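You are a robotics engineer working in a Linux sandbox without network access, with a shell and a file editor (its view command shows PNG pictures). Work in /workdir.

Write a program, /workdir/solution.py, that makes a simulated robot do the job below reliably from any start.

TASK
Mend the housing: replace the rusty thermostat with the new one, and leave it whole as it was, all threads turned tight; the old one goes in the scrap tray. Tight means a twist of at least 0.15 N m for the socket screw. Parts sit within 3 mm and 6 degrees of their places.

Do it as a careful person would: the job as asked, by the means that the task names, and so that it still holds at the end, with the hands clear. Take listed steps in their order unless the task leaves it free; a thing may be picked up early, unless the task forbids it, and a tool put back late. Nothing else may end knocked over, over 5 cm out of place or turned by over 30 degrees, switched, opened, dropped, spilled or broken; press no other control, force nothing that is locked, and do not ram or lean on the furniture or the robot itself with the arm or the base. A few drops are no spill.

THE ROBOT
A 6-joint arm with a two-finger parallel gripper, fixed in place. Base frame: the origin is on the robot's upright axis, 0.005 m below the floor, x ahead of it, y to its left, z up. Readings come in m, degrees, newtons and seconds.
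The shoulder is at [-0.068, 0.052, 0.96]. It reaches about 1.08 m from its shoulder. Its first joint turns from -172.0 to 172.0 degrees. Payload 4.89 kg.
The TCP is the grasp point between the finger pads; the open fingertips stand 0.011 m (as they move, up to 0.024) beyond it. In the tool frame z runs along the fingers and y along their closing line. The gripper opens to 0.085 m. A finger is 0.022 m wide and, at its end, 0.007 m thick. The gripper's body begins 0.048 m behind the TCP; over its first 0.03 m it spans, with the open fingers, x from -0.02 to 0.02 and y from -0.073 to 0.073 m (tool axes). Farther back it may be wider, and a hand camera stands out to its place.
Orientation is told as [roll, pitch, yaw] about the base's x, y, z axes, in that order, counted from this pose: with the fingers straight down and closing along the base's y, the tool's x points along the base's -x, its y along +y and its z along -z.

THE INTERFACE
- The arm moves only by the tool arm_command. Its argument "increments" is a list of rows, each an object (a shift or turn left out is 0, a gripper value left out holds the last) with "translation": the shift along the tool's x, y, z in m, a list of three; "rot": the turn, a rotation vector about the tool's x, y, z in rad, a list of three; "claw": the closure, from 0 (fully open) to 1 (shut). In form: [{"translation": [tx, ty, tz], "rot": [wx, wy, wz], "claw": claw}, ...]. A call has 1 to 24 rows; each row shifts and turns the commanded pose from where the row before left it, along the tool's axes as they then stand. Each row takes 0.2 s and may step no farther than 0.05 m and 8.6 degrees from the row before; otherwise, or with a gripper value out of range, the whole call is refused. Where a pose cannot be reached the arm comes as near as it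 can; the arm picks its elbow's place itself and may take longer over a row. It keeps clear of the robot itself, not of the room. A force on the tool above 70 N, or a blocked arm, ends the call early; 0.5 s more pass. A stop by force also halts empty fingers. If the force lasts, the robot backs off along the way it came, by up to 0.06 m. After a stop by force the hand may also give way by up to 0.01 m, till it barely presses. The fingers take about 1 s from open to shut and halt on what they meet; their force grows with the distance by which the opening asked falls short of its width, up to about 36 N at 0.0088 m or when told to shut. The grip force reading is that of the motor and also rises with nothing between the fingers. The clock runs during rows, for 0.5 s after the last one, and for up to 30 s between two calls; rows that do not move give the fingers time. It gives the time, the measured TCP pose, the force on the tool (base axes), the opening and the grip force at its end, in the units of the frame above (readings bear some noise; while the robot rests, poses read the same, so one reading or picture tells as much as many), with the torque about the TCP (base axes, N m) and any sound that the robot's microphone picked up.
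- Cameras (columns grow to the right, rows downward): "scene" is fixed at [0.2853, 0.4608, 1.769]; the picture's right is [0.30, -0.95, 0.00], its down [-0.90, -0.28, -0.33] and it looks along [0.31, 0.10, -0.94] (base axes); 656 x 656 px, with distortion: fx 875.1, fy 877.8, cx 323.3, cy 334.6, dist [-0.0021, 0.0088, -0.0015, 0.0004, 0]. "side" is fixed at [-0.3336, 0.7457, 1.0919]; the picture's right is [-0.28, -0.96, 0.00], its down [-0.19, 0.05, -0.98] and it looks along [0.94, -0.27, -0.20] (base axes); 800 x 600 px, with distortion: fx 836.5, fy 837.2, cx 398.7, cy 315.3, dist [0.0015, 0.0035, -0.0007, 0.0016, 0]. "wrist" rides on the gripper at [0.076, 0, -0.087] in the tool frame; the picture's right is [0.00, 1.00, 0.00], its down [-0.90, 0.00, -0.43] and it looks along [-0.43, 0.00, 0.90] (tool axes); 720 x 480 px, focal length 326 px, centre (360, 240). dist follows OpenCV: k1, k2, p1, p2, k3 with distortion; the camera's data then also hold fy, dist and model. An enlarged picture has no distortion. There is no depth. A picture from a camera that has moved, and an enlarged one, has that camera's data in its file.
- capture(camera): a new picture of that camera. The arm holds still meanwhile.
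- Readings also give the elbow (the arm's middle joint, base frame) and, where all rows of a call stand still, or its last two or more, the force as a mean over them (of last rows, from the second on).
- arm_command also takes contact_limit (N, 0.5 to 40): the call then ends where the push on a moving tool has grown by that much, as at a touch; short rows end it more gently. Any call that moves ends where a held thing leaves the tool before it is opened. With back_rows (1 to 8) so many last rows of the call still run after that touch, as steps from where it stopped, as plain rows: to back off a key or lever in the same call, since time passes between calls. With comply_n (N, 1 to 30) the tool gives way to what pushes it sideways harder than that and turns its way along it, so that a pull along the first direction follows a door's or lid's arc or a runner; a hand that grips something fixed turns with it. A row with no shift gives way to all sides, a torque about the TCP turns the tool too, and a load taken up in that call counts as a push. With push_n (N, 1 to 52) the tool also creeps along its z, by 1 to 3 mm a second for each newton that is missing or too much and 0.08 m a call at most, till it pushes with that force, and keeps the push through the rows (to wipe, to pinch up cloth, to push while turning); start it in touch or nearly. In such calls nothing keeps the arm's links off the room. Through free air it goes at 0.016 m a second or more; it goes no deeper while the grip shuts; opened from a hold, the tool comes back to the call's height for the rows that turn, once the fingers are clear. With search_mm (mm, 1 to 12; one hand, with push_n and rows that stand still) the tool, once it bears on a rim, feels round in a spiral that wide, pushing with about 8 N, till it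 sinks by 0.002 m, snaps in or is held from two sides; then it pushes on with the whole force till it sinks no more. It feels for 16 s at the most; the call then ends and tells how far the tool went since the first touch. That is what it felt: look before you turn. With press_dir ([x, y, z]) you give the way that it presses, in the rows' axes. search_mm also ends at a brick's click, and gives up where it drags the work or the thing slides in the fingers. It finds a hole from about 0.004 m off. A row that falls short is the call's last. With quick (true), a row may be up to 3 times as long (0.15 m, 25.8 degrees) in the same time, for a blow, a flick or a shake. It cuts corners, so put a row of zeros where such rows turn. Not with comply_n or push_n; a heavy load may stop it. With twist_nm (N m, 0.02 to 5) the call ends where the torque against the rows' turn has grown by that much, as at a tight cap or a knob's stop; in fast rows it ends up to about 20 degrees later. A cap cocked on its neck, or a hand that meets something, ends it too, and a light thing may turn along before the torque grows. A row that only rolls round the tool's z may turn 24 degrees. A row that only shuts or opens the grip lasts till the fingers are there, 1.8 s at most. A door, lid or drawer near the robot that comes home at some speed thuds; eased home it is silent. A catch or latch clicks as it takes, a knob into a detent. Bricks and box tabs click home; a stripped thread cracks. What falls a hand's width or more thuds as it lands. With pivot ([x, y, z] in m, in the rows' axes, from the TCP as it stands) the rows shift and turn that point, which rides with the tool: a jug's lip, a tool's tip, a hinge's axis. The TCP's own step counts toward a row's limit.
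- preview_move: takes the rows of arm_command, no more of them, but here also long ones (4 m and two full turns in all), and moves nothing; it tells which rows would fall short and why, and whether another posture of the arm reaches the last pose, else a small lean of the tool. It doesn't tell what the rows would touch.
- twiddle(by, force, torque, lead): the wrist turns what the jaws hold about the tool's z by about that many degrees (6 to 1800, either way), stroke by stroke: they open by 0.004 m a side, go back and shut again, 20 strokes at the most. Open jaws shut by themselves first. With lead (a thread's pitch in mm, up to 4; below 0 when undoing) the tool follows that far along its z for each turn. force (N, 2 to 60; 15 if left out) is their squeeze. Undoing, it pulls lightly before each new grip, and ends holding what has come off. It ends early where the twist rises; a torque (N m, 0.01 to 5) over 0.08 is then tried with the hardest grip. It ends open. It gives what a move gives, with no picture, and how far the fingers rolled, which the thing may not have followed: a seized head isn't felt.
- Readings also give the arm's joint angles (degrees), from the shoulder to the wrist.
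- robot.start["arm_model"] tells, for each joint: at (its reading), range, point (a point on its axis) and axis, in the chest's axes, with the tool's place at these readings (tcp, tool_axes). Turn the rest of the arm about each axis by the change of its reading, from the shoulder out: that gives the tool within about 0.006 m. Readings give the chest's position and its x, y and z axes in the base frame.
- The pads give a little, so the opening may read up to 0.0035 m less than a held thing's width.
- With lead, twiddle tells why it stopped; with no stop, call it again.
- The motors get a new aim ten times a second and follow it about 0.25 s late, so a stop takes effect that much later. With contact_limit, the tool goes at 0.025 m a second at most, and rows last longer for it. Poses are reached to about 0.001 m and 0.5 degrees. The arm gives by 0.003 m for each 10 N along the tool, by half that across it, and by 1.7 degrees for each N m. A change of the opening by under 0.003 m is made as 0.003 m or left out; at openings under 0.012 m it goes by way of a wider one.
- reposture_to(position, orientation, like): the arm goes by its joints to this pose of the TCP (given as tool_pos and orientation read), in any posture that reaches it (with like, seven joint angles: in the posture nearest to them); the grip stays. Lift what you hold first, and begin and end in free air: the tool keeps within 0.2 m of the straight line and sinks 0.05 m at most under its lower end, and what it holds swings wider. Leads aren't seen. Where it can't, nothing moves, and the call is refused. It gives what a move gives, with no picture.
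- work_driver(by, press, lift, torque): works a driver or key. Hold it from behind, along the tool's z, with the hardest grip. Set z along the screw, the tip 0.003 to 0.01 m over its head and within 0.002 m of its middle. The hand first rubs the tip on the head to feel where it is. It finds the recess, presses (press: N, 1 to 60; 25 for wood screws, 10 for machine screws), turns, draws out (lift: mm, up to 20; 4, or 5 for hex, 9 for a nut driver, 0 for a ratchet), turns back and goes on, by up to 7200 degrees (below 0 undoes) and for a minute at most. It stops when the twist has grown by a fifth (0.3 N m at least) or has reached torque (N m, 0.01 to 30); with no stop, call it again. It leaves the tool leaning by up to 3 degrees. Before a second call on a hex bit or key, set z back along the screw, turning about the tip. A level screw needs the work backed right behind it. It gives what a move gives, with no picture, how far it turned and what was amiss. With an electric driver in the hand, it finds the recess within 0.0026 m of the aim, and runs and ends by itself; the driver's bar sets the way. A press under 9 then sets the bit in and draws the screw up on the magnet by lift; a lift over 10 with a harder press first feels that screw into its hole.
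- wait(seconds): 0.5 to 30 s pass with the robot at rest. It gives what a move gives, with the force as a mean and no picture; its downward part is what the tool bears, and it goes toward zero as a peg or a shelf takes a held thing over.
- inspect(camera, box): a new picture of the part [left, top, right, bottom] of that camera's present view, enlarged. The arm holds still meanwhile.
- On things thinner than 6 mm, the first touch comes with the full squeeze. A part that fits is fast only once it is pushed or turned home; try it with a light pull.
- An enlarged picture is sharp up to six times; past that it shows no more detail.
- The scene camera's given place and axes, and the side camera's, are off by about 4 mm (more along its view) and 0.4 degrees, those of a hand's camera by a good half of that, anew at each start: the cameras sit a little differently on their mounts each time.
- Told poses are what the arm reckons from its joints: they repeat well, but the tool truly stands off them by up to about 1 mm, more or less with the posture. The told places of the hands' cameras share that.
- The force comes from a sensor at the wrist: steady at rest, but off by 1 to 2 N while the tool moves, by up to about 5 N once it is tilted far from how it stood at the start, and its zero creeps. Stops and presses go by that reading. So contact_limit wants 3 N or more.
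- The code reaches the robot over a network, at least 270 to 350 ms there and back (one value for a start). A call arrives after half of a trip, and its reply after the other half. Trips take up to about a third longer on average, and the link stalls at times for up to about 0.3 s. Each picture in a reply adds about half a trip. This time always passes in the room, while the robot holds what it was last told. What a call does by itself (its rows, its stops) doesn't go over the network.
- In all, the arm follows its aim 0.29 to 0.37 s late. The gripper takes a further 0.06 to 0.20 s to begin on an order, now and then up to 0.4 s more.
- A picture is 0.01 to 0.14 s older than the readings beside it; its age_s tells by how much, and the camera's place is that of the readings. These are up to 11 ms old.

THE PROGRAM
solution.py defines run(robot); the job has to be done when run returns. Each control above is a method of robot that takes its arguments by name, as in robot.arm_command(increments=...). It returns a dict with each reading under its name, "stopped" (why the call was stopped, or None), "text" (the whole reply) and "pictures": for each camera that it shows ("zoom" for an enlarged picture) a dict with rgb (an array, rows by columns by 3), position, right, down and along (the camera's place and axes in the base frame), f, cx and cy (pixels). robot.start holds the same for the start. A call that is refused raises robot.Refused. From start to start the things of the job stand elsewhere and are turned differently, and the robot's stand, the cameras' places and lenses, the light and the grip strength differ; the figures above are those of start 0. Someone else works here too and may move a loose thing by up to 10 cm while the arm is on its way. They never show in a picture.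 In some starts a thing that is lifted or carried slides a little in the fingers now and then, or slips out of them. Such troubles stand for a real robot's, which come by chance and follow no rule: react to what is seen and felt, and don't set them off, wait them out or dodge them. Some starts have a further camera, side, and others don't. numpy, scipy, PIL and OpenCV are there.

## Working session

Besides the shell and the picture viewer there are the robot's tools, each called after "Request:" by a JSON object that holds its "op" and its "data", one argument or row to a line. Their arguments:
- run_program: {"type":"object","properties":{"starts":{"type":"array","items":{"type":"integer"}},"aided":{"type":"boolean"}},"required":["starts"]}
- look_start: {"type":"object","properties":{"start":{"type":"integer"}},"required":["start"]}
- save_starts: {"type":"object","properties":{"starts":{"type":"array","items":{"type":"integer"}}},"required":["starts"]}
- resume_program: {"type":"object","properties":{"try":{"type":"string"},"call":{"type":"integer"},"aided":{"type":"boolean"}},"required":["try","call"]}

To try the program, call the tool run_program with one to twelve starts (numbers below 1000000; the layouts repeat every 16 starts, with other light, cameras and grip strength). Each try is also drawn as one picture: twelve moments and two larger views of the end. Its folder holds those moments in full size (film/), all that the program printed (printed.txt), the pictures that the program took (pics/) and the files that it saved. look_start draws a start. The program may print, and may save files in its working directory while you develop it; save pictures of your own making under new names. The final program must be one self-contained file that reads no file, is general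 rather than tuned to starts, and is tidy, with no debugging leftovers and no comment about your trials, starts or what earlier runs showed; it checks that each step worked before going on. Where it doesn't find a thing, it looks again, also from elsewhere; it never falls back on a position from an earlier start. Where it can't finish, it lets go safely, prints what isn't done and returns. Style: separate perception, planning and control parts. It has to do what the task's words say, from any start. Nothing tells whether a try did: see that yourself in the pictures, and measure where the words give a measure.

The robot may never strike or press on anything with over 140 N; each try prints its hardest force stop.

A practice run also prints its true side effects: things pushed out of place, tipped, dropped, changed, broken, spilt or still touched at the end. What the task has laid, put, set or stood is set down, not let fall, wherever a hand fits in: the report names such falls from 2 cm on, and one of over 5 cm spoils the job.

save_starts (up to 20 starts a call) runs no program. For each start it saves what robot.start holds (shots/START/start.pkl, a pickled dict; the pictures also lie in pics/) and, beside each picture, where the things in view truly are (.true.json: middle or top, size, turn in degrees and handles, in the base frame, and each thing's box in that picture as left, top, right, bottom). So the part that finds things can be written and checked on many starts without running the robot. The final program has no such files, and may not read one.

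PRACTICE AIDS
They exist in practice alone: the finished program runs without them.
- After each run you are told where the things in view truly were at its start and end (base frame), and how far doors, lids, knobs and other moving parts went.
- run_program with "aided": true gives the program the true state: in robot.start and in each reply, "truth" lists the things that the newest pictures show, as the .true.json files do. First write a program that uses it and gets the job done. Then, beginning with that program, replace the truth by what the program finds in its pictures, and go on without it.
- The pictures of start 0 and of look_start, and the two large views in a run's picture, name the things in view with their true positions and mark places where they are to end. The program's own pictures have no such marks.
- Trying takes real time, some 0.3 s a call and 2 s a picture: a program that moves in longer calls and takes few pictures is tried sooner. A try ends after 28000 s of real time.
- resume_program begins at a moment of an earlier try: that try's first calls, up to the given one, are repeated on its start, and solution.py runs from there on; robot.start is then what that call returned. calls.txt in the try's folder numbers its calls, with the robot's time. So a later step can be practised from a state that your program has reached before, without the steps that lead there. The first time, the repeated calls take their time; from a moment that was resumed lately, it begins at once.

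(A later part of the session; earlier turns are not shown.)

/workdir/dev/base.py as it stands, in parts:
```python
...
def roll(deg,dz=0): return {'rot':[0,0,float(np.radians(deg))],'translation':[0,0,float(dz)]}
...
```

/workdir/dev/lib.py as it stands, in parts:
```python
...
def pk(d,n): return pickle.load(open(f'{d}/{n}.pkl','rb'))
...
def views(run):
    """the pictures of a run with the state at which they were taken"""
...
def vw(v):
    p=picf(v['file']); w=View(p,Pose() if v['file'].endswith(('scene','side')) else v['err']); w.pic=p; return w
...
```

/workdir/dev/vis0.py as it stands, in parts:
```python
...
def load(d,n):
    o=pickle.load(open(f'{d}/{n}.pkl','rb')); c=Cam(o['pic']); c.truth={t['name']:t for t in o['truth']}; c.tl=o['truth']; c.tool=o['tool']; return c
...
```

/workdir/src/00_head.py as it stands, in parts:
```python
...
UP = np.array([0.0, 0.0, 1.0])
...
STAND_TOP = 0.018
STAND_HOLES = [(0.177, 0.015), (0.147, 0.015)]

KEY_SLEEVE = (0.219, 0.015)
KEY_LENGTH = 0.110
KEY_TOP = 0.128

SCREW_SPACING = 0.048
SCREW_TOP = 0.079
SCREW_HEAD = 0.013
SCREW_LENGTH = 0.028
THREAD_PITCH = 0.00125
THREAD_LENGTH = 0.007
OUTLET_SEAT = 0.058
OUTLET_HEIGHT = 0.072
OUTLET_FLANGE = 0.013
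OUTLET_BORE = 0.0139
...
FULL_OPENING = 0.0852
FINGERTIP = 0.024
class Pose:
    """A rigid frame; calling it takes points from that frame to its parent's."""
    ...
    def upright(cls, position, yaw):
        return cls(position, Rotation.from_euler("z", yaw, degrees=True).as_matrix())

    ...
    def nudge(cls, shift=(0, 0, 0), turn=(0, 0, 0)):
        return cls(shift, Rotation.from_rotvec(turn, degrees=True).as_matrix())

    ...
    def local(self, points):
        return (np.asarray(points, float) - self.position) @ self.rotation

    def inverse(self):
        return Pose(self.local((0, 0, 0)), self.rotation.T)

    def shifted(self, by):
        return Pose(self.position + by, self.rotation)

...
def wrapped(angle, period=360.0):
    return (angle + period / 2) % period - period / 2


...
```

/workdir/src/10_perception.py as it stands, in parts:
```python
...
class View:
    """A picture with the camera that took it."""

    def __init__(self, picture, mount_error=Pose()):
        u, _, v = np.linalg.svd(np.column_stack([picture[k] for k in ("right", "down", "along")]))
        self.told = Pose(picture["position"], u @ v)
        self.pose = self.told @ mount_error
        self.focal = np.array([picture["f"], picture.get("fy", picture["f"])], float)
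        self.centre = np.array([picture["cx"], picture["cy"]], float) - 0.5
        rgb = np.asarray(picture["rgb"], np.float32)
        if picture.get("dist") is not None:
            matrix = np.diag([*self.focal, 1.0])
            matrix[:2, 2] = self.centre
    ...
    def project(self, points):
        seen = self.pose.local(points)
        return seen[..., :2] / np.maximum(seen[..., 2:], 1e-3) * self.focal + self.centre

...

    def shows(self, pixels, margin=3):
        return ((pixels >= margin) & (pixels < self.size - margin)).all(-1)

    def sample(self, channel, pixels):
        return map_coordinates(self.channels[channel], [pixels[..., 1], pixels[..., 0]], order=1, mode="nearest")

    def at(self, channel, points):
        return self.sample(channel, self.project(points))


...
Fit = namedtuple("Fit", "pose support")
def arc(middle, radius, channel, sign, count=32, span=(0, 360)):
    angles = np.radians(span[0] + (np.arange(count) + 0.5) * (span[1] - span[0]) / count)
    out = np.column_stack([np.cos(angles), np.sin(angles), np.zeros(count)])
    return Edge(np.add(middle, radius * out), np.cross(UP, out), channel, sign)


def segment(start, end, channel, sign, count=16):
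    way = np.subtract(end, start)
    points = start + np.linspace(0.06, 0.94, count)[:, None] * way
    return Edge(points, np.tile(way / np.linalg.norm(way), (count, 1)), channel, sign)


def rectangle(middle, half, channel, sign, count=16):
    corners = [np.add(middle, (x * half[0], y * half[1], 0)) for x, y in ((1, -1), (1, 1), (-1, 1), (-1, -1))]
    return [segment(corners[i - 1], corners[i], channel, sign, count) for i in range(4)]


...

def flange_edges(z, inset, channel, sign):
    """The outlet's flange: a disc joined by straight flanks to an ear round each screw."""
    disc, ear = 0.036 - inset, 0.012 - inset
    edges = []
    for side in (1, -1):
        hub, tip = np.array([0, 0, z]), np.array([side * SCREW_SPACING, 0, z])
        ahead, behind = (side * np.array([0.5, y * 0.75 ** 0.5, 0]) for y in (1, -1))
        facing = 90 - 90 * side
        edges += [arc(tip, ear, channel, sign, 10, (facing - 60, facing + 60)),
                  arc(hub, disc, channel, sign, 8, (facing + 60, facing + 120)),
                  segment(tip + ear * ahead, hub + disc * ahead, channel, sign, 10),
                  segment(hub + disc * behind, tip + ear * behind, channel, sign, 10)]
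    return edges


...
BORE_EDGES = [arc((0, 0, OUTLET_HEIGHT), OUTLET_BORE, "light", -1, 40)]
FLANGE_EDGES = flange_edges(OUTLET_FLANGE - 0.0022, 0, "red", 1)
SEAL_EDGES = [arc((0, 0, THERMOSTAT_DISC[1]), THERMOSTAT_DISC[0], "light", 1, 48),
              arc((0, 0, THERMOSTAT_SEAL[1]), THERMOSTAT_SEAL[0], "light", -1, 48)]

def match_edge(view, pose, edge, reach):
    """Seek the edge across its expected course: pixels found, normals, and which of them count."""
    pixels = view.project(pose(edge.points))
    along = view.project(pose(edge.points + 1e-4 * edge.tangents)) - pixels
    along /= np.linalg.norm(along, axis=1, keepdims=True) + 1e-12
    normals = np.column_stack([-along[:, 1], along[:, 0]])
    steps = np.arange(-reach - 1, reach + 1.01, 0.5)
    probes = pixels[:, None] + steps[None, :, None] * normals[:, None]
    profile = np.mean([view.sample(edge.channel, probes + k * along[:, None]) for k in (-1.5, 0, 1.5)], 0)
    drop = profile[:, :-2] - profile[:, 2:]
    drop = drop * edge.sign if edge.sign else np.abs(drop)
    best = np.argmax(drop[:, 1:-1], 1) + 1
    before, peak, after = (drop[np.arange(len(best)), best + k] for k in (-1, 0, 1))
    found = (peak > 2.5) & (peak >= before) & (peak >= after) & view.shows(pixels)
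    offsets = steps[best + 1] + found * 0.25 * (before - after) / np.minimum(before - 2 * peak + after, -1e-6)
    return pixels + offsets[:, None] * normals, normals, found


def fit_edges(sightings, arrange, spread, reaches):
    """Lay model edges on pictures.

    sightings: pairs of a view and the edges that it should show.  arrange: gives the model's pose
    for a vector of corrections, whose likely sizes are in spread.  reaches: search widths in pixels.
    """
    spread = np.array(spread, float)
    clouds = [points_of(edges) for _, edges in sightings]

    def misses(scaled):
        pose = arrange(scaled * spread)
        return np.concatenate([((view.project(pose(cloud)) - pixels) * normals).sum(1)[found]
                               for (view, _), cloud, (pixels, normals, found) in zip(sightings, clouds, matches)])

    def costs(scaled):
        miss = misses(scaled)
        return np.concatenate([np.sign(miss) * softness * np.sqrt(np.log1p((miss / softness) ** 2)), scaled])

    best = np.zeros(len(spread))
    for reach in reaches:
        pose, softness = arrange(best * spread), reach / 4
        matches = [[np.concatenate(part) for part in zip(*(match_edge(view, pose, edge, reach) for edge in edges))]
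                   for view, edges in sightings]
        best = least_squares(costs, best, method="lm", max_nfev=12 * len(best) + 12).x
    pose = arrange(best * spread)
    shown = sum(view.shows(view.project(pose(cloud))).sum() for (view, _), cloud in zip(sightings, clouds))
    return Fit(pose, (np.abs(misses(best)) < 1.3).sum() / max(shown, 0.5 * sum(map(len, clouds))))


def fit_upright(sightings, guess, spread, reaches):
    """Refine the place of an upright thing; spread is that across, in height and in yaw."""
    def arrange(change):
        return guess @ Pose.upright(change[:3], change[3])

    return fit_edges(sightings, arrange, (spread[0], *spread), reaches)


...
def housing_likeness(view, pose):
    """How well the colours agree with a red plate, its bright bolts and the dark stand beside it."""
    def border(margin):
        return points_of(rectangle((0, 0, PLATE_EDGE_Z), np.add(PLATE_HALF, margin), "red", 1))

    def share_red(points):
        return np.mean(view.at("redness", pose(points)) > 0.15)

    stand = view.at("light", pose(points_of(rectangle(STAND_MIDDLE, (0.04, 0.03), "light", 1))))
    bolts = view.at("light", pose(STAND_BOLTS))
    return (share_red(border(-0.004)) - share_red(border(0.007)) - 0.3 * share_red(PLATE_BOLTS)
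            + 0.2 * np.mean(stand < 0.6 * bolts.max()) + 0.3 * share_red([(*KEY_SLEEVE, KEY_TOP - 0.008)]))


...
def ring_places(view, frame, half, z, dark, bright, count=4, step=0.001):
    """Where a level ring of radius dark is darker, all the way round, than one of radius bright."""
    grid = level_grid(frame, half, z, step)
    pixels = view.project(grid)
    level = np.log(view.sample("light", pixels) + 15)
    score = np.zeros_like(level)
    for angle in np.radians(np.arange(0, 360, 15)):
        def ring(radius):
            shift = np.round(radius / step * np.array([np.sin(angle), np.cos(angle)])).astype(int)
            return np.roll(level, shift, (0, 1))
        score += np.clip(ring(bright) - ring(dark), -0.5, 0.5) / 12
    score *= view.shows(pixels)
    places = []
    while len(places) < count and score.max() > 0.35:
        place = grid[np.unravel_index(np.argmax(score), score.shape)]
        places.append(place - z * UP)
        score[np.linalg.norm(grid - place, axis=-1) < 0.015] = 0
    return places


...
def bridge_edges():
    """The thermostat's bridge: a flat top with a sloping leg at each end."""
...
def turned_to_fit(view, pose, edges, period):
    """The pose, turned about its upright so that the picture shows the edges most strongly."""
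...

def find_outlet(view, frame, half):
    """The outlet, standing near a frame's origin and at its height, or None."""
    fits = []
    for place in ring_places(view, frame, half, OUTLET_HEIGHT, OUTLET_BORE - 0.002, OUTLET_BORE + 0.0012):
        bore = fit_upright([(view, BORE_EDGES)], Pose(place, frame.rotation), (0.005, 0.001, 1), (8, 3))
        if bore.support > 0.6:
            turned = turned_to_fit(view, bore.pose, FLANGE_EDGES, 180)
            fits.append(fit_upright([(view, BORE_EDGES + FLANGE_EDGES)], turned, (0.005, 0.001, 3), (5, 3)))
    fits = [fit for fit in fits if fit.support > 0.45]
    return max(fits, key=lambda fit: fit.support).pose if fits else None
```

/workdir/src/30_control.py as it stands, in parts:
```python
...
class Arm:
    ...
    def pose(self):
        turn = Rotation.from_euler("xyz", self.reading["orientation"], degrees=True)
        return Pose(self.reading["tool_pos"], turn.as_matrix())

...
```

```bash
cd /workdir && python3 - <<'EOF'
import re
s=open('src/00_head.py').read()
s=s.replace('''KEY_LENGTH = 0.110
KEY_TOP = 0.128
''','''SLEEVE_TOP = 0.045
KEY_LENGTH = 0.110
HANDLE_HALF = (0.0399, 0.00895, 0.0101)
HANDLE_ROUNDING = 0.0054
''')
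s=s.replace('''STAND_HOLES = [(0.177, 0.015), (0.147, 0.015)]''','''STAND_HOLES = {1: (0.177, 0.015, 0.004), -1: (0.147, 0.015, 0.004)}''')
s=s.replace('''SCREW_TOP = 0.079
''','''SCREW_SEAT = 0.051
''').replace('''THREAD_PITCH''','''SOCKET_DEPTH = 0.005
THREAD_PITCH''')
open('src/00_head.py','w').write(s)

s=open('src/10_perception.py').read()
s=s.replace('''    """A picture with the camera that took it."""

    def __init__(self, picture, mount_error=Pose()):
''','''    """A picture with the camera that took it and, for the hand camera, the hand in front of it."""

    def __init__(self, picture, mount_error=Pose(), hand=None, opening=FULL_OPENING):
        self.hand, self.opening = hand, opening
''')
s=s.replace('''    def shows(self, pixels, margin=3):
        return ((pixels >= margin) & (pixels < self.size - margin)).all(-1)
''','''    def shows(self, points):
        """Which of the points lie in the picture and not behind a finger."""
        pixels = self.project(points)
        inside = ((pixels >= 3) & (pixels < self.size - 3)).all(-1)
        if self.hand is None:
            return inside
        eye = self.hand.local(self.pose.position)
        rays = self.hand.local(points) - eye
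        share = (-0.011 - eye[0]) / np.maximum(rays[..., 0], 1e-6)
        passing = eye + share[..., None] * rays
        return inside & ((share > 1) | (passing[..., 2] < -FINGERTIP) | (np.abs(passing[..., 1]) < self.opening / 2))
''')
s=s.replace("view.shows(pixels)\n    offsets","view.shows(pose(edge.points))\n    offsets").replace("view.shows(view.project(pose(cloud)))","view.shows(pose(cloud))")
s=s.replace('''    pixels = view.project(grid)
    level = np.log(view.sample("light", pixels) + 15)''','''    level = np.log(view.at("light", grid) + 15)''').replace("score *= view.shows(pixels)","score *= view.shows(grid)")
s=s.replace("KEY_TOP - 0.008","STAND_TOP + KEY_LENGTH - 0.008")
s=s.replace('''def flange_edges(z, inset, channel, sign):''','''def polygon(corners, channel, sign, count):
    return [segment(corners[i - 1], corners[i], channel, sign, count) for i in range(len(corners))]


def flange_edges(z, inset, channel, sign):''')
s=s.replace('''    return [segment(corners[i - 1], corners[i], channel, sign, count) for i in range(4)]''','''    return polygon(corners, channel, sign, count)''')
s=s.replace('''def match_edge(''','''def thermostat_edges(eye):
    """The thermostat's seal and the top of its bridge."""
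    return SEAL_EDGES + bridge_edges()[:4]


def outlet_edges(eye):
    """The outlet's bore, its screw holes and the side of its flange that faces the eye."""
    holes = [arc((x, 0, OUTLET_FLANGE), 0.0054, "light", -1, 24) for x in (-SCREW_SPACING, SCREW_SPACING)]
    toward = eye[:2] / (np.linalg.norm(eye[:2]) + 1e-9)
    return BORE_EDGES + holes + [edge for edge in flange_edges(OUTLET_FLANGE, 0.0012, "light", 1)
                                 if edge.points[:, :2].mean(0) @ toward > -0.012]


def screw_edges(eye):
    """The screw's socket, head and shank as the eye sees them; its tip is the origin."""
    facing = np.degrees(np.arctan2(eye[1], eye[0]))
    flank = Pose.upright((0, 0, 0), facing)((0, 0.00405, 0))
    return [arc((0, 0, SCREW_LENGTH), 0.00372, "light", -1, 24),
            arc((0, 0, 0.0267), 0.00568, "light", 1, 12, (facing - 70, facing + 70)),
            arc((0, 0, 0.02785), 0.00616, "light", 0, 10, (facing + 130, facing + 230)),
            arc((0, 0, 0.01983), 0.0065, "light", -1, 8, (facing - 30, facing + 30)),
            arc((0, 0, 0.0017), 0.00405, "light", 1, 20, (facing - 70, facing + 70)),
            segment(0.012 * UP - flank, 0.002 * UP - flank, "light", 1, 5),
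            segment(0.002 * UP + flank, 0.012 * UP + flank, "light", 1, 5)]


def key_edges(eye):
    """The outline of the key's handle, a rounded bar, as the eye sees it; the key's tip is the origin."""
    signs = np.array([(x, y, z) for x in (1, -1) for y in (1, -1) for z in (1, -1)])
    core = signs * np.subtract(HANDLE_HALF, HANDLE_ROUNDING) + (KEY_LENGTH - HANDLE_HALF[2]) * UP
    seen = Rotation.align_vectors([UP], [eye - core.mean(0)])[0].apply(core - eye)
    ring = core[cv2.convexHull((seen[:, :2] / -seen[:, 2:]).astype(np.float32), returnPoints=False)[:, 0]]
    edges = []
    for start, end in zip(ring, np.roll(ring, -1, 0)):
        length = np.linalg.norm(end - start)
        out = np.cross(end - start, eye - start)
        lift = np.cross(out, end - start) * HANDLE_ROUNDING ** 2 / (out @ out)
        out = lift + out / np.linalg.norm(out) * np.sqrt(HANDLE_ROUNDING ** 2 - lift @ lift)
        edges.append(segment(start + out, end + out, "red", 1, 40 if length > 0.03 else 12))
    return edges


def match_edge(''')
a=s.index('def find_outlet')
s=s[:a]+'''def socket_yaw(view, screw):
    """The yaw of a corner of the hexagon in a screw's head."""
    corners = arc((0, 0, SCREW_LENGTH - 0.0005), 0.00365, "light", 0, 6, (-30, 330)).points
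    return turned_to_fit(view, screw, polygon(corners, "light", 0, 10), 60).yaw


def find_outlet(view, frame, half):
    """The outlet, standing near a frame's origin and at its height, or None."""
    fits = []
    for place in ring_places(view, frame, half, OUTLET_HEIGHT, OUTLET_BORE - 0.002, OUTLET_BORE + 0.0012):
        bore = fit_upright([(view, BORE_EDGES)], Pose(place, frame.rotation), (0.005, 0.001, 1), (8, 3))
        if bore.support > 0.6:
            turned = turned_to_fit(view, bore.pose, FLANGE_EDGES, 180)
            edges = outlet_edges(turned.local(view.pose.position))
            fits.append(fit_upright([(view, edges)], turned, (0.005, 0.001, 3), (6, 3, 2)))
    fits = [fit for fit in fits if fit.support > 0.5]
    return max(fits, key=lambda fit: fit.support).pose if fits else None


def check_place(view, edges_of, pose):
    """Fit a thing that should be standing at about a pose."""
    edges = edges_of(pose.local(view.pose.position))
    return max((fit_upright([(view, edges)], pose, (0.003, 0.002, 3), reaches) for reaches in ((6, 3), (16, 8, 3))),
               key=lambda fit: fit.support)


def fit_held(view, edges_of, held):
    """The pose in the hand of a thing between the fingers, which may have slid or swung on the pads."""
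    pinch = Pose((0, 0, -0.016))

    def refined(start, reaches):
        def arrange(change):
            return view.hand @ pinch @ Pose.nudge(change[:3], change[3:]) @ pinch.inverse() @ start

        edges = edges_of((view.hand @ start).local(view.pose.position))
        fit = fit_edges([(view, edges)], arrange, (0.005, 0.0005, 0.005, 0.1, 8, 1), reaches)
        return Fit(view.hand.inverse() @ fit.pose, fit.support)

    starts = [pinch @ Pose.nudge((x, 0, 0), (0, swing, 0)) @ pinch.inverse() @ held
              for x in (0, -0.003, 0.003, -0.007, 0.007) for swing in (0, -6, 6, -13, 13)]
    fits = [refined(held, (4, 3))] + [refined(start, (18, 8, 3)) for start in starts]
    return refined(max(fits, key=lambda fit: fit.support).pose, (3, 2))


'''
open('src/10_perception.py','w').write(s)
EOF
cat > dev/t2.py <<'EOF'
exec(open('dev/lib.py').read())
rng=np.random.default_rng(0)
def vw2(v):
    w=vw(v); w.hand=v['hand']; w.opening=v['w']; return w
for r in('013_start0','013_start17','013_start18','013_start19'):
    for v in views(r):
        st=set(v['stack'])
        if {'park_screw','fit_screw'}&st and v['w']<0.015: E,h=screw_edges,Pose((0,0,-0.044))
        elif 'seat_new' in st and v['w']<0.015: E,h=thermostat_edges,Pose((0,0,-0.066))
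        elif 'refit_outlet' in st and v['w']<0.04: E,h=outlet_edges,Pose.upright((0,0,-0.075),-90)
        elif 'refit_outlet' in st and v['w']>0.08:
            f=check_place(vw2(v),outlet_edges,v['H'].shifted(UP*OUTLET_SEAT)); p=v['H'].inverse()@f.pose; print('seated',p.position*1000,p.yaw,f.support); continue
        else: continue
        w=vw2(v); t0=time.time(); f=fit_held(w,E,h); print(r,v['n'],E.__name__,f.pose.position*1000,(h.inverse()@f.pose).turn,round(f.support,2),round(time.time()-t0,1),end=' | ')
        for k in range(3):
            P=Pose((0,0,-0.016)); g=fit_held(w,E,P@Pose.nudge((rng.uniform(-.005,.005),0,rng.uniform(-.005,.005)),(0,rng.uniform(-14,14),0))@P.inverse()@h)
            print(round(np.linalg.norm(g.pose.position-f.pose.position)*1000,2),end=' ')
        print()
cal=pickle.load(open('dev/calib.pkl','rb'))
for d in sorted(glob.glob('runs/012_*')):
    P,m=cal[d]; H=Pose.upright(P[:3],np.degrees(P[3])); e=Pose(m[:3],Rotation.from_rotvec(m[3:]).as_matrix())
    print([round(wrapped(socket_yaw(View(pk(d,n)['pic'],e),H@Pose((s*0.048,0,SCREW_SEAT-0.0005)))-H.yaw,60)) for n,s in(('h0',-1),('h180',1),('h90',1),('h90',-1))],end='')
EOF
python3 dev/t2.py
```

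```text
013_start0 62 screw_edges [ -0.01  -0.15 -44.68] [-0.05 -0.34 -0.03] 0.74 0.7 | 0.0 0.0 0.0 
013_start0 106 screw_edges [  0.78   0.22 -44.92] [ 0.02 -0.04  0.05] 0.8 0.7 | 0.0 0.0 0.0 
013_start0 169 thermostat_edges [  0.91   0.31 -66.64] [ 0.1  -0.85  0.72] 0.62 0.7 | 0.04 0.02 0.05 
013_start17 62 screw_edges [  0.09   0.09 -45.02] [-0.01  0.01  0.01] 0.71 0.7 | 0.0 0.0 0.0 
013_start17 106 screw_edges [  0.33   0.2  -44.44] [ 0.1  -0.05  0.35] 0.81 0.8 | 0.01 0.0 0.0 
013_start17 170 thermostat_edges [  0.14   0.29 -67.47] [0.01 0.64 0.59] 0.61 0.7 | 0.03 0.03 0.05 
013_start17 193 outlet_edges [  0.2    0.24 -76.42] [0.33 0.03 0.25] 0.9 0.9 | 0.0 0.0 0.0 
seated [-0.5  -0.31 57.82] -0.11759183332148822 0.9485294117647058
013_start17 214 screw_edges [ -0.07   0.09 -42.63] [-0.05 -0.16  0.01] 0.89 0.7 | 0.0 0.0 0.0 
013_start17 266 screw_edges [  0.67   0.17 -42.05] [ 0.04 -1.02  0.02] 0.63 0.8 | 0.07 0.01 0.07 
013_start18 60 screw_edges [  0.34  -0.08 -44.56] [ 0.01 -0.11 -0.03] 0.8 0.7 | 0.0 0.0 0.0 
013_start18 104 screw_edges [  0.32  -0.51 -43.97] [-0.05 -0.17 -0.03] 0.8 0.7 | 0.0 0.01 0.01 
013_start18 167 thermostat_edges [  0.66  -0.14 -66.97] [ 0.   -0.96  0.06] 0.65 0.8 | 0.02 0.0 0.01 
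013_start18 190 outlet_edges [  0.51   0.24 -75.45] [-0.1   0.16  0.37] 0.84 0.9 | 0.0 0.0 2.44 
seated [ 0.51 -0.28 57.83] 0.1577357848453409 0.875
013_start18 214 screw_edges [  0.68  -0.2  -42.86] [ 0.5  -0.08  1.51] 0.86 0.8 | 0.0 0.15 0.09 
013_start18 266 screw_edges [  1.19  -0.01 -43.16] [-0.08 -0.7  -0.24] 0.61 0.8 | 0.01 0.02 0.16 
013_start19 62 screw_edges [ -0.44   0.18 -44.42] [ 0.05 -0.27 -0.15] 0.75 0.8 | 0.0 0.0 0.0 
013_start19 130 screw_edges [  0.06  -0.09 -44.73] [-0.07 -0.33 -0.01] 0.81 0.7 | 0.0 0.0 0.0 
[-13, 3, 9, 22][25, 8, 0, -3][-5, -20, 23, 15][-13, 13, 27, 28][-6, -20, -29, 29][13, -1, -4, 11][14, 5, -29, 24][-29, 3, 18, -21][-30, -2, 17, 29][3, 8, 19, -25][15, -4, 19, 26][1, -29, -21, -28]
```

```bash
cd /workdir && ls . src dev runs && cat src/00_head.py src/10_perception.py
```

```text
.:
dev
pics
runs
shots
solution.py
src
start0

dev:
base.py
build.py
calib.pkl
geom.py
geom2.py
geom3.py
hook.py
lib.py
mont.py
sec.sh
t1.py
t2.py
vis0.py
x_track.py

runs:
002_start0
003_start0
004_start0
005_start0
006_start0
007_start0
008_start0
009_start0
010_start0
011_start0
012_start0
012_start17
012_start18
012_start19
012_start20
012_start21
012_start22
012_start23
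012_start25
012_start26
012_start29
012_start30
013_start0
013_start17
013_start18
013_start19
014_start18

src:
00_head.py
10_perception.py
20_planning.py
30_control.py
40_job.py
"""Replace the rusty thermostat in the housing with the new one.

Lengths are in metres and angles in degrees.  The housing frame lies on the bench under the
middle of the housing; its x axis runs through both screws toward the stand of the hex key.
"""
from collections import namedtuple

import cv2
import numpy as np
from scipy.ndimage import map_coordinates
from scipy.optimize import least_squares
from scipy.spatial.transform import Rotation

# ======================================================================================
# Shapes of the parts and of the hand
# ======================================================================================

UP = np.array([0.0, 0.0, 1.0])

PLATE_HALF = (0.085, 0.065)
PLATE_EDGE_Z = 0.0065
PLATE_BOLTS = [(x, y, 0.009) for x in (-0.073, 0.073) for y in (-0.053, 0.053)]
BOLT_RADIUS = 0.00815

STAND_MIDDLE = (0.185, 0.015, 0.0025)
STAND_HALF = (0.054, 0.0402)
STAND_BOLTS = [(0.185, -0.015, 0.005), (0.185, 0.045, 0.005)]
STAND_TOP = 0.018
STAND_HOLES = {1: (0.177, 0.015, 0.004), -1: (0.147, 0.015, 0.004)}

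KEY_SLEEVE = (0.219, 0.015)
SLEEVE_TOP = 0.045
KEY_LENGTH = 0.110
HANDLE_HALF = (0.0399, 0.00895, 0.0101)
HANDLE_ROUNDING = 0.0054

SCREW_SPACING = 0.048
SCREW_SEAT = 0.051
SCREW_HEAD = 0.013
SCREW_LENGTH = 0.028
SOCKET_DEPTH = 0.005
THREAD_PITCH = 0.00125
THREAD_LENGTH = 0.007

OUTLET_SEAT = 0.058
OUTLET_HEIGHT = 0.072
OUTLET_FLANGE = 0.013
OUTLET_BORE = 0.0139
OUTLET_NECK = 0.034

THERMOSTAT_SEAT = 0.024
THERMOSTAT_HEIGHT = 0.0566
THERMOSTAT_DISC = (0.02413, 0.0335)
THERMOSTAT_SEAL = (0.0275, 0.032)
BRIDGE_WIDTH = 0.012

TRAY_HALF = (0.070, 0.055)
TRAY_RIM = 0.034
TRAY_FLOOR = 0.004

FULL_OPENING = 0.0852
FINGERTIP = 0.024


class Pose:
    """A rigid frame; calling it takes points from that frame to its parent's."""

    def __init__(self, position=(0, 0, 0), rotation=np.eye(3)):
        self.position = np.array(position, float)
        self.rotation = np.array(rotation, float)

    @classmethod
    def upright(cls, position, yaw):
        return cls(position, Rotation.from_euler("z", yaw, degrees=True).as_matrix())

    @classmethod
    def nudge(cls, shift=(0, 0, 0), turn=(0, 0, 0)):
        return cls(shift, Rotation.from_rotvec(turn, degrees=True).as_matrix())

    def __call__(self, points):
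        return np.asarray(points, float) @ self.rotation.T + self.position

    def __matmul__(self, other):
        return Pose(self(other.position), self.rotation @ other.rotation)

    def local(self, points):
        return (np.asarray(points, float) - self.position) @ self.rotation

    def inverse(self):
        return Pose(self.local((0, 0, 0)), self.rotation.T)

    def shifted(self, by):
        return Pose(self.position + by, self.rotation)

    @property
    def yaw(self):
        return float(np.degrees(np.arctan2(self.rotation[1, 0], self.rotation[0, 0])))

    @property
    def tilt(self):
        return float(np.degrees(np.arccos(np.clip(self.rotation[2, 2], -1, 1))))

    @property
    def turn(self):
        return Rotation.from_matrix(self.rotation).as_rotvec(degrees=True)


def wrapped(angle, period=360.0):
    return (angle + period / 2) % period - period / 2


class Trouble(Exception):
    """A step that could not be done."""


# ======================================================================================
# Perception
# ======================================================================================

class View:
    """A picture with the camera that took it and, for the hand camera, the hand in front of it."""

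    def __init__(self, picture, mount_error=Pose(), hand=None, opening=FULL_OPENING):
        self.hand, self.opening = hand, opening
        u, _, v = np.linalg.svd(np.column_stack([picture[k] for k in ("right", "down", "along")]))
        self.told = Pose(picture["position"], u @ v)
        self.pose = self.told @ mount_error
        self.focal = np.array([picture["f"], picture.get("fy", picture["f"])], float)
        self.centre = np.array([picture["cx"], picture["cy"]], float) - 0.5
        rgb = np.asarray(picture["rgb"], np.float32)
        if picture.get("dist") is not None:
            matrix = np.diag([*self.focal, 1.0])
            matrix[:2, 2] = self.centre
            rgb = cv2.undistort(rgb, matrix, np.asarray(picture["dist"], float))
        self.size = np.array(rgb.shape[1::-1])
        red, green, blue = cv2.split(cv2.GaussianBlur(rgb, (0, 0), 0.8))
        light = (red + green + blue) / 3
        self.channels = {
            "light": light,
            "green": green,
            "red": red - green,
            "redness": (red - green) / (light + 20),
            "yellowness": (np.minimum(red, green) - blue) / (light + 20),
        }

    def project(self, points):
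        seen = self.pose.local(points)
        return seen[..., :2] / np.maximum(seen[..., 2:], 1e-3) * self.focal + self.centre

    def on_level(self, pixels, z):
        flat = (np.asarray(pixels, float) - self.centre) / self.focal
        rays = np.concatenate([flat, np.ones_like(flat[..., :1])], -1) @ self.pose.rotation.T
        return self.pose.position + rays * (z - self.pose.position[2]) / np.minimum(rays[..., 2:], -1e-3)

    def shows(self, points):
        """Which of the points lie in the picture and not behind a finger."""
        pixels = self.project(points)
        inside = ((pixels >= 3) & (pixels < self.size - 3)).all(-1)
        if self.hand is None:
            return inside
        eye = self.hand.local(self.pose.position)
        rays = self.hand.local(points) - eye
        share = (-0.011 - eye[0]) / np.maximum(rays[..., 0], 1e-6)
        passing = eye + share[..., None] * rays
        return inside & ((share > 1) | (passing[..., 2] < -FINGERTIP) | (np.abs(passing[..., 1]) < self.opening / 2))

    def sample(self, channel, pixels):
        return map_coordinates(self.channels[channel], [pixels[..., 1], pixels[..., 0]], order=1, mode="nearest")

    def at(self, channel, points):
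        return self.sample(channel, self.project(points))


# An edge runs anticlockwise seen from above.  Its sign tells whether the channel is higher (1)
# or lower (-1) on the inner side, or either (0).
Edge = namedtuple("Edge", "points tangents channel sign")
Fit = namedtuple("Fit", "pose support")


def arc(middle, radius, channel, sign, count=32, span=(0, 360)):
    angles = np.radians(span[0] + (np.arange(count) + 0.5) * (span[1] - span[0]) / count)
    out = np.column_stack([np.cos(angles), np.sin(angles), np.zeros(count)])
    return Edge(np.add(middle, radius * out), np.cross(UP, out), channel, sign)


def segment(start, end, channel, sign, count=16):
    way = np.subtract(end, start)
    points = start + np.linspace(0.06, 0.94, count)[:, None] * way
    return Edge(points, np.tile(way / np.linalg.norm(way), (count, 1)), channel, sign)


def rectangle(middle, half, channel, sign, count=16):
    corners = [np.add(middle, (x * half[0], y * half[1], 0)) for x, y in ((1, -1), (1, 1), (-1, 1), (-1, -1))]
    return polygon(corners, channel, sign, count)


def points_of(edges):
    return np.concatenate([edge.points for edge in edges])


def polygon(corners, channel, sign, count):
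    return [segment(corners[i - 1], corners[i], channel, sign, count) for i in range(len(corners))]


def flange_edges(z, inset, channel, sign):
    """The outlet's flange: a disc joined by straight flanks to an ear round each screw."""
    disc, ear = 0.036 - inset, 0.012 - inset
    edges = []
    for side in (1, -1):
        hub, tip = np.array([0, 0, z]), np.array([side * SCREW_SPACING, 0, z])
        ahead, behind = (side * np.array([0.5, y * 0.75 ** 0.5, 0]) for y in (1, -1))
        facing = 90 - 90 * side
        edges += [arc(tip, ear, channel, sign, 10, (facing - 60, facing + 60)),
                  arc(hub, disc, channel, sign, 8, (facing + 60, facing + 120)),
                  segment(tip + ear * ahead, hub + disc * ahead, channel, sign, 10),
                  segment(hub + disc * behind, tip + ear * behind, channel, sign, 10)]
    return edges


PLATE_EDGES = (rectangle((0, 0, PLATE_EDGE_Z), PLATE_HALF, "red", 1, 20)
               + [arc(bolt, BOLT_RADIUS, "red", -1, 16) for bolt in PLATE_BOLTS])
STAND_EDGES = (rectangle(STAND_MIDDLE, STAND_HALF, "green", -1, 20)[::2]
               + [arc(bolt, BOLT_RADIUS, "light", 1, 20) for bolt in STAND_BOLTS])
HOUSING_EDGES = PLATE_EDGES + [arc((0, 0, OUTLET_SEAT + OUTLET_HEIGHT), OUTLET_BORE, "light", -1, 40)]
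BORE_EDGES = [arc((0, 0, OUTLET_HEIGHT), OUTLET_BORE, "light", -1, 40)]
FLANGE_EDGES = flange_edges(OUTLET_FLANGE - 0.0022, 0, "red", 1)
SEAL_EDGES = [arc((0, 0, THERMOSTAT_DISC[1]), THERMOSTAT_DISC[0], "light", 1, 48),
              arc((0, 0, THERMOSTAT_SEAL[1]), THERMOSTAT_SEAL[0], "light", -1, 48)]


def thermostat_edges(eye):
    """The thermostat's seal and the top of its bridge."""
    return SEAL_EDGES + bridge_edges()[:4]


def outlet_edges(eye):
    """The outlet's bore, its screw holes and the side of its flange that faces the eye."""
    holes = [arc((x, 0, OUTLET_FLANGE), 0.0054, "light", -1, 24) for x in (-SCREW_SPACING, SCREW_SPACING)]
    toward = eye[:2] / (np.linalg.norm(eye[:2]) + 1e-9)
    return BORE_EDGES + holes + [edge for edge in flange_edges(OUTLET_FLANGE, 0.0012, "light", 1)
                                 if edge.points[:, :2].mean(0) @ toward > -0.012]


def screw_edges(eye):
    """The screw's socket, head and shank as the eye sees them; its tip is the origin."""
    facing = np.degrees(np.arctan2(eye[1], eye[0]))
    flank = Pose.upright((0, 0, 0), facing)((0, 0.00405, 0))
    return [arc((0, 0, SCREW_LENGTH), 0.00372, "light", -1, 24),
            arc((0, 0, 0.0267), 0.00568, "light", 1, 12, (facing - 70, facing + 70)),
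            arc((0, 0, 0.02785), 0.00616, "light", 0, 10, (facing + 130, facing + 230)),
            arc((0, 0, 0.01983), 0.0065, "light", -1, 8, (facing - 30, facing + 30)),
            arc((0, 0, 0.0017), 0.00405, "light", 1, 20, (facing - 70, facing + 70)),
            segment(0.012 * UP - flank, 0.002 * UP - flank, "light", 1, 5),
            segment(0.002 * UP + flank, 0.012 * UP + flank, "light", 1, 5)]


def key_edges(eye):
    """The outline of the key's handle, a rounded bar, as the eye sees it; the key's tip is the origin."""
    signs = np.array([(x, y, z) for x in (1, -1) for y in (1, -1) for z in (1, -1)])
    core = signs * np.subtract(HANDLE_HALF, HANDLE_ROUNDING) + (KEY_LENGTH - HANDLE_HALF[2]) * UP
    seen = Rotation.align_vectors([UP], [eye - core.mean(0)])[0].apply(core - eye)
    ring = core[cv2.convexHull((seen[:, :2] / -seen[:, 2:]).astype(np.float32), returnPoints=False)[:, 0]]
    edges = []
    for start, end in zip(ring, np.roll(ring, -1, 0)):
        length = np.linalg.norm(end - start)
        out = np.cross(end - start, eye - start)
        lift = np.cross(out, end - start) * HANDLE_ROUNDING ** 2 / (out @ out)
        out = lift + out / np.linalg.norm(out) * np.sqrt(HANDLE_ROUNDING ** 2 - lift @ lift)
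        edges.append(segment(start + out, end + out, "red", 1, 40 if length > 0.03 else 12))
    return edges


def match_edge(view, pose, edge, reach):
    """Seek the edge across its expected course: pixels found, normals, and which of them count."""
    pixels = view.project(pose(edge.points))
    along = view.project(pose(edge.points + 1e-4 * edge.tangents)) - pixels
    along /= np.linalg.norm(along, axis=1, keepdims=True) + 1e-12
    normals = np.column_stack([-along[:, 1], along[:, 0]])
    steps = np.arange(-reach - 1, reach + 1.01, 0.5)
    probes = pixels[:, None] + steps[None, :, None] * normals[:, None]
    profile = np.mean([view.sample(edge.channel, probes + k * along[:, None]) for k in (-1.5, 0, 1.5)], 0)
    drop = profile[:, :-2] - profile[:, 2:]
    drop = drop * edge.sign if edge.sign else np.abs(drop)
    best = np.argmax(drop[:, 1:-1], 1) + 1
    before, peak, after = (drop[np.arange(len(best)), best + k] for k in (-1, 0, 1))
    found = (peak > 2.5) & (peak >= before) & (peak >= after) & view.shows(pose(edge.points))
    offsets = steps[best + 1] + found * 0.25 * (before - after) / np.minimum(before - 2 * peak + after, -1e-6)
    return pixels + offsets[:, None] * normals, normals, found


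def fit_edges(sightings, arrange, spread, reaches):
    """Lay model edges on pictures.

    sightings: pairs of a view and the edges that it should show.  arrange: gives the model's pose
    for a vector of corrections, whose likely sizes are in spread.  reaches: search widths in pixels.
    """
    spread = np.array(spread, float)
    clouds = [points_of(edges) for _, edges in sightings]

    def misses(scaled):
        pose = arrange(scaled * spread)
        return np.concatenate([((view.project(pose(cloud)) - pixels) * normals).sum(1)[found]
                               for (view, _), cloud, (pixels, normals, found) in zip(sightings, clouds, matches)])

    def costs(scaled):
        miss = misses(scaled)
        return np.concatenate([np.sign(miss) * softness * np.sqrt(np.log1p((miss / softness) ** 2)), scaled])

    best = np.zeros(len(spread))
    for reach in reaches:
        pose, softness = arrange(best * spread), reach / 4
        matches = [[np.concatenate(part) for part in zip(*(match_edge(view, pose, edge, reach) for edge in edges))]
                   for view, edges in sightings]
        best = least_squares(costs, best, method="lm", max_nfev=12 * len(best) + 12).x
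    pose = arrange(best * spread)
    shown = sum(view.shows(pose(cloud)).sum() for (view, _), cloud in zip(sightings, clouds))
    return Fit(pose, (np.abs(misses(best)) < 1.3).sum() / max(shown, 0.5 * sum(map(len, clouds))))


def fit_upright(sightings, guess, spread, reaches):
    """Refine the place of an upright thing; spread is that across, in height and in yaw."""
    def arrange(change):
        return guess @ Pose.upright(change[:3], change[3])

    return fit_edges(sightings, arrange, (spread[0], *spread), reaches)


def blobs(mask, least, closing=5):
    """The outlines of the patches in a mask, the largest first."""
    mask = cv2.morphologyEx(mask.astype(np.uint8), cv2.MORPH_CLOSE, np.ones((closing, closing), np.uint8))
    outlines, _ = cv2.findContours(mask, cv2.RETR_EXTERNAL, cv2.CHAIN_APPROX_NONE)
    return [o[:, 0].astype(float) for o in sorted(outlines, key=cv2.contourArea, reverse=True)
            if cv2.contourArea(o) >= least]


def bounding_box(points):
    """Middle, side lengths and yaw of the smallest level rectangle round some points."""
    middle, sides, yaw = cv2.minAreaRect((points[:, :2] * 1000).astype(np.float32))
    return np.array([*np.divide(middle, 1000), points[0, 2]]), np.divide(sides, 1000), yaw


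def plate_guesses(view, outline):
    """The poses at which a red patch would be the base plate, seen whole along one side."""
    eye = view.pose.position
    middle, sides, yaw = bounding_box(view.on_level(outline, eye[2] - 1.0))
    for quarter in range(4):
        seen = np.roll(sides, quarter) / 2 + 1e-6
        for scale in PLATE_HALF / seen:
            frame = Pose.upright(eye + scale * (middle - eye) - PLATE_EDGE_Z * UP, yaw + 90 * quarter)
            for way in (1, -1):
                yield frame @ Pose((*(way * (PLATE_HALF - scale * seen)), 0))


def housing_likeness(view, pose):
    """How well the colours agree with a red plate, its bright bolts and the dark stand beside it."""
    def border(margin):
        return points_of(rectangle((0, 0, PLATE_EDGE_Z), np.add(PLATE_HALF, margin), "red", 1))

    def share_red(points):
        return np.mean(view.at("redness", pose(points)) > 0.15)

    stand = view.at("light", pose(points_of(rectangle(STAND_MIDDLE, (0.04, 0.03), "light", 1))))
    bolts = view.at("light", pose(STAND_BOLTS))
    return (share_red(border(-0.004)) - share_red(border(0.007)) - 0.3 * share_red(PLATE_BOLTS)
            + 0.2 * np.mean(stand < 0.6 * bolts.max()) + 0.3 * share_red([(*KEY_SLEEVE, STAND_TOP + KEY_LENGTH - 0.008)]))


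def find_housing(view):
    """The housing's frame to about a centimetre from one picture, or None."""
    red = view.channels["redness"] > 0.15 + np.maximum(view.channels["yellowness"], 0)
    guesses = [guess for outline in blobs(red, 250)[:12] for guess in plate_guesses(view, outline)]
    guesses.sort(key=lambda guess: -housing_likeness(view, guess))
    fits = [fit_upright([(view, PLATE_EDGES + STAND_EDGES)], guess, (0.05, 0.1, 5), (6, 3, 2)) for guess in guesses[:6]]
    fits = [fit for fit in fits if fit.support > 0.5 and housing_likeness(view, fit.pose) > 0.6]
    return max(fits, key=lambda fit: fit.support).pose if fits else None


def calibrate(sightings, housing, level_known=False):
    """Fit the housing's frame and the error of the hand camera's mount to views from several sides."""
    def arrange(change):
        error = Pose.nudge(change[4:7], change[7:])
        for view, _ in sightings:
            view.pose = view.told @ error
        return housing @ Pose.upright(change[:3], change[3])

    spread = (0.01, 0.01, 0.0001 if level_known else 0.01, 2) + (0.0015,) * 3 + (0.15,) * 3
    fit = fit_edges(sightings, arrange, spread, (28, 16, 8, 4, 3))
    view = sightings[0][0]
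    return fit, view.told.inverse() @ view.pose


def find_tray(view, bench):
    """The yellow tray's frame on the bench, or None."""
    for outline in blobs(view.channels["yellowness"] > 0.4, 400):
        middle, sides, yaw = bounding_box(view.on_level(outline, bench + 0.7 * TRAY_RIM))
        if np.abs(np.sort(sides)[::-1] / 2 - TRAY_HALF).max() < 0.016:
            return Pose.upright((*middle[:2], bench), yaw + 90 * (sides[1] > sides[0]))
    return None


def level_grid(frame, half, z, step):
    """A level lattice of points about a frame's origin."""
    x, y = np.meshgrid(np.arange(-half[0], half[0], step), np.arange(-half[1], half[1], step))
    return frame(np.stack([x, y, np.full_like(x, z)], -1))


def ring_places(view, frame, half, z, dark, bright, count=4, step=0.001):
    """Where a level ring of radius dark is darker, all the way round, than one of radius bright."""
    grid = level_grid(frame, half, z, step)
    level = np.log(view.at("light", grid) + 15)
    score = np.zeros_like(level)
    for angle in np.radians(np.arange(0, 360, 15)):
        def ring(radius):
            shift = np.round(radius / step * np.array([np.sin(angle), np.cos(angle)])).astype(int)
            return np.roll(level, shift, (0, 1))
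        score += np.clip(ring(bright) - ring(dark), -0.5, 0.5) / 12
    score *= view.shows(grid)
    places = []
    while len(places) < count and score.max() > 0.35:
        place = grid[np.unravel_index(np.argmax(score), score.shape)]
        places.append(place - z * UP)
        score[np.linalg.norm(grid - place, axis=-1) < 0.015] = 0
    return places


def rustiness(view, pose):
    disc = arc((0, 0, THERMOSTAT_DISC[1]), 0.021, "redness", 1).points
    return float(np.median(view.at("redness", pose(disc))))


def find_thermostat(view, frame, half, rusty):
    """The rusty or the new thermostat, standing near a frame's origin and at its height, or None."""
    places = ring_places(view, frame, half, THERMOSTAT_DISC[1], 0.0259, 0.0215)
    fits = [fit_upright([(view, SEAL_EDGES)], Pose(place), (0.005, 0.002, 1), (6, 3)) for place in places]
    fits = [fit for fit in fits if fit.support > 0.55 and (rustiness(view, fit.pose) > 0.25) == rusty]
    return max(fits, key=lambda fit: fit.support).pose if fits else None


def bridge_edges():
    """The thermostat's bridge: a flat top with a sloping leg at each end."""
    top, foot, side = THERMOSTAT_HEIGHT, THERMOSTAT_DISC[1] + 0.001, BRIDGE_WIDTH / 2 - 0.0001
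    edges = rectangle((0, 0, top), (0.009, side), "light", 0, 8)
    for end in (1, -1):
        edges += [segment((end * 0.009, y, top), (end * 0.0222, y, foot), "light", 0, 8) for y in (side, -side)]
    return edges


def turned_to_fit(view, pose, edges, period):
    """The pose, turned about its upright so that the picture shows the edges most strongly."""
    points = points_of(edges)
    tangents = np.concatenate([edge.tangents for edge in edges])

    def strength(trial):
        pixels = view.project(trial(points))
        along = view.project(trial(points + 1e-4 * tangents)) - pixels
        across = 1.5 * along[:, ::-1] * (1, -1) / (np.linalg.norm(along, axis=1, keepdims=True) + 1e-12)
        channel = edges[0].channel
        return np.sqrt(np.abs(view.sample(channel, pixels + across) - view.sample(channel, pixels - across))).sum()

    return max((pose @ Pose.upright((0, 0, 0), yaw) for yaw in np.arange(-period / 2, period / 2)), key=strength)


def socket_yaw(view, screw):
    """The yaw of a corner of the hexagon in a screw's head."""
    corners = arc((0, 0, SCREW_LENGTH - 0.0005), 0.00365, "light", 0, 6, (-30, 330)).points
    return turned_to_fit(view, screw, polygon(corners, "light", 0, 10), 60).yaw


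def find_outlet(view, frame, half):
    """The outlet, standing near a frame's origin and at its height, or None."""
    fits = []
    for place in ring_places(view, frame, half, OUTLET_HEIGHT, OUTLET_BORE - 0.002, OUTLET_BORE + 0.0012):
        bore = fit_upright([(view, BORE_EDGES)], Pose(place, frame.rotation), (0.005, 0.001, 1), (8, 3))
        if bore.support > 0.6:
            turned = turned_to_fit(view, bore.pose, FLANGE_EDGES, 180)
            edges = outlet_edges(turned.local(view.pose.position))
            fits.append(fit_upright([(view, edges)], turned, (0.005, 0.001, 3), (6, 3, 2)))
    fits = [fit for fit in fits if fit.support > 0.5]
    return max(fits, key=lambda fit: fit.support).pose if fits else None


def check_place(view, edges_of, pose):
    """Fit a thing that should be standing at about a pose."""
    edges = edges_of(pose.local(view.pose.position))
    return max((fit_upright([(view, edges)], pose, (0.003, 0.002, 3), reaches) for reaches in ((6, 3), (16, 8, 3))),
               key=lambda fit: fit.support)


def fit_held(view, edges_of, held):
    """The pose in the hand of a thing between the fingers, which may have slid or swung on the pads."""
    pinch = Pose((0, 0, -0.016))

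    def refined(start, reaches):
        def arrange(change):
            return view.hand @ pinch @ Pose.nudge(change[:3], change[3:]) @ pinch.inverse() @ start

        edges = edges_of((view.hand @ start).local(view.pose.position))
        fit = fit_edges([(view, edges)], arrange, (0.005, 0.0005, 0.005, 0.1, 8, 1), reaches)
        return Fit(view.hand.inverse() @ fit.pose, fit.support)

    starts = [pinch @ Pose.nudge((x, 0, 0), (0, swing, 0)) @ pinch.inverse() @ held
              for x in (0, -0.003, 0.003, -0.007, 0.007) for swing in (0, -6, 6, -13, 13)]
    fits = [refined(held, (4, 3))] + [refined(start, (18, 8, 3)) for start in starts]
    return refined(max(fits, key=lambda fit: fit.support).pose, (3, 2))
```

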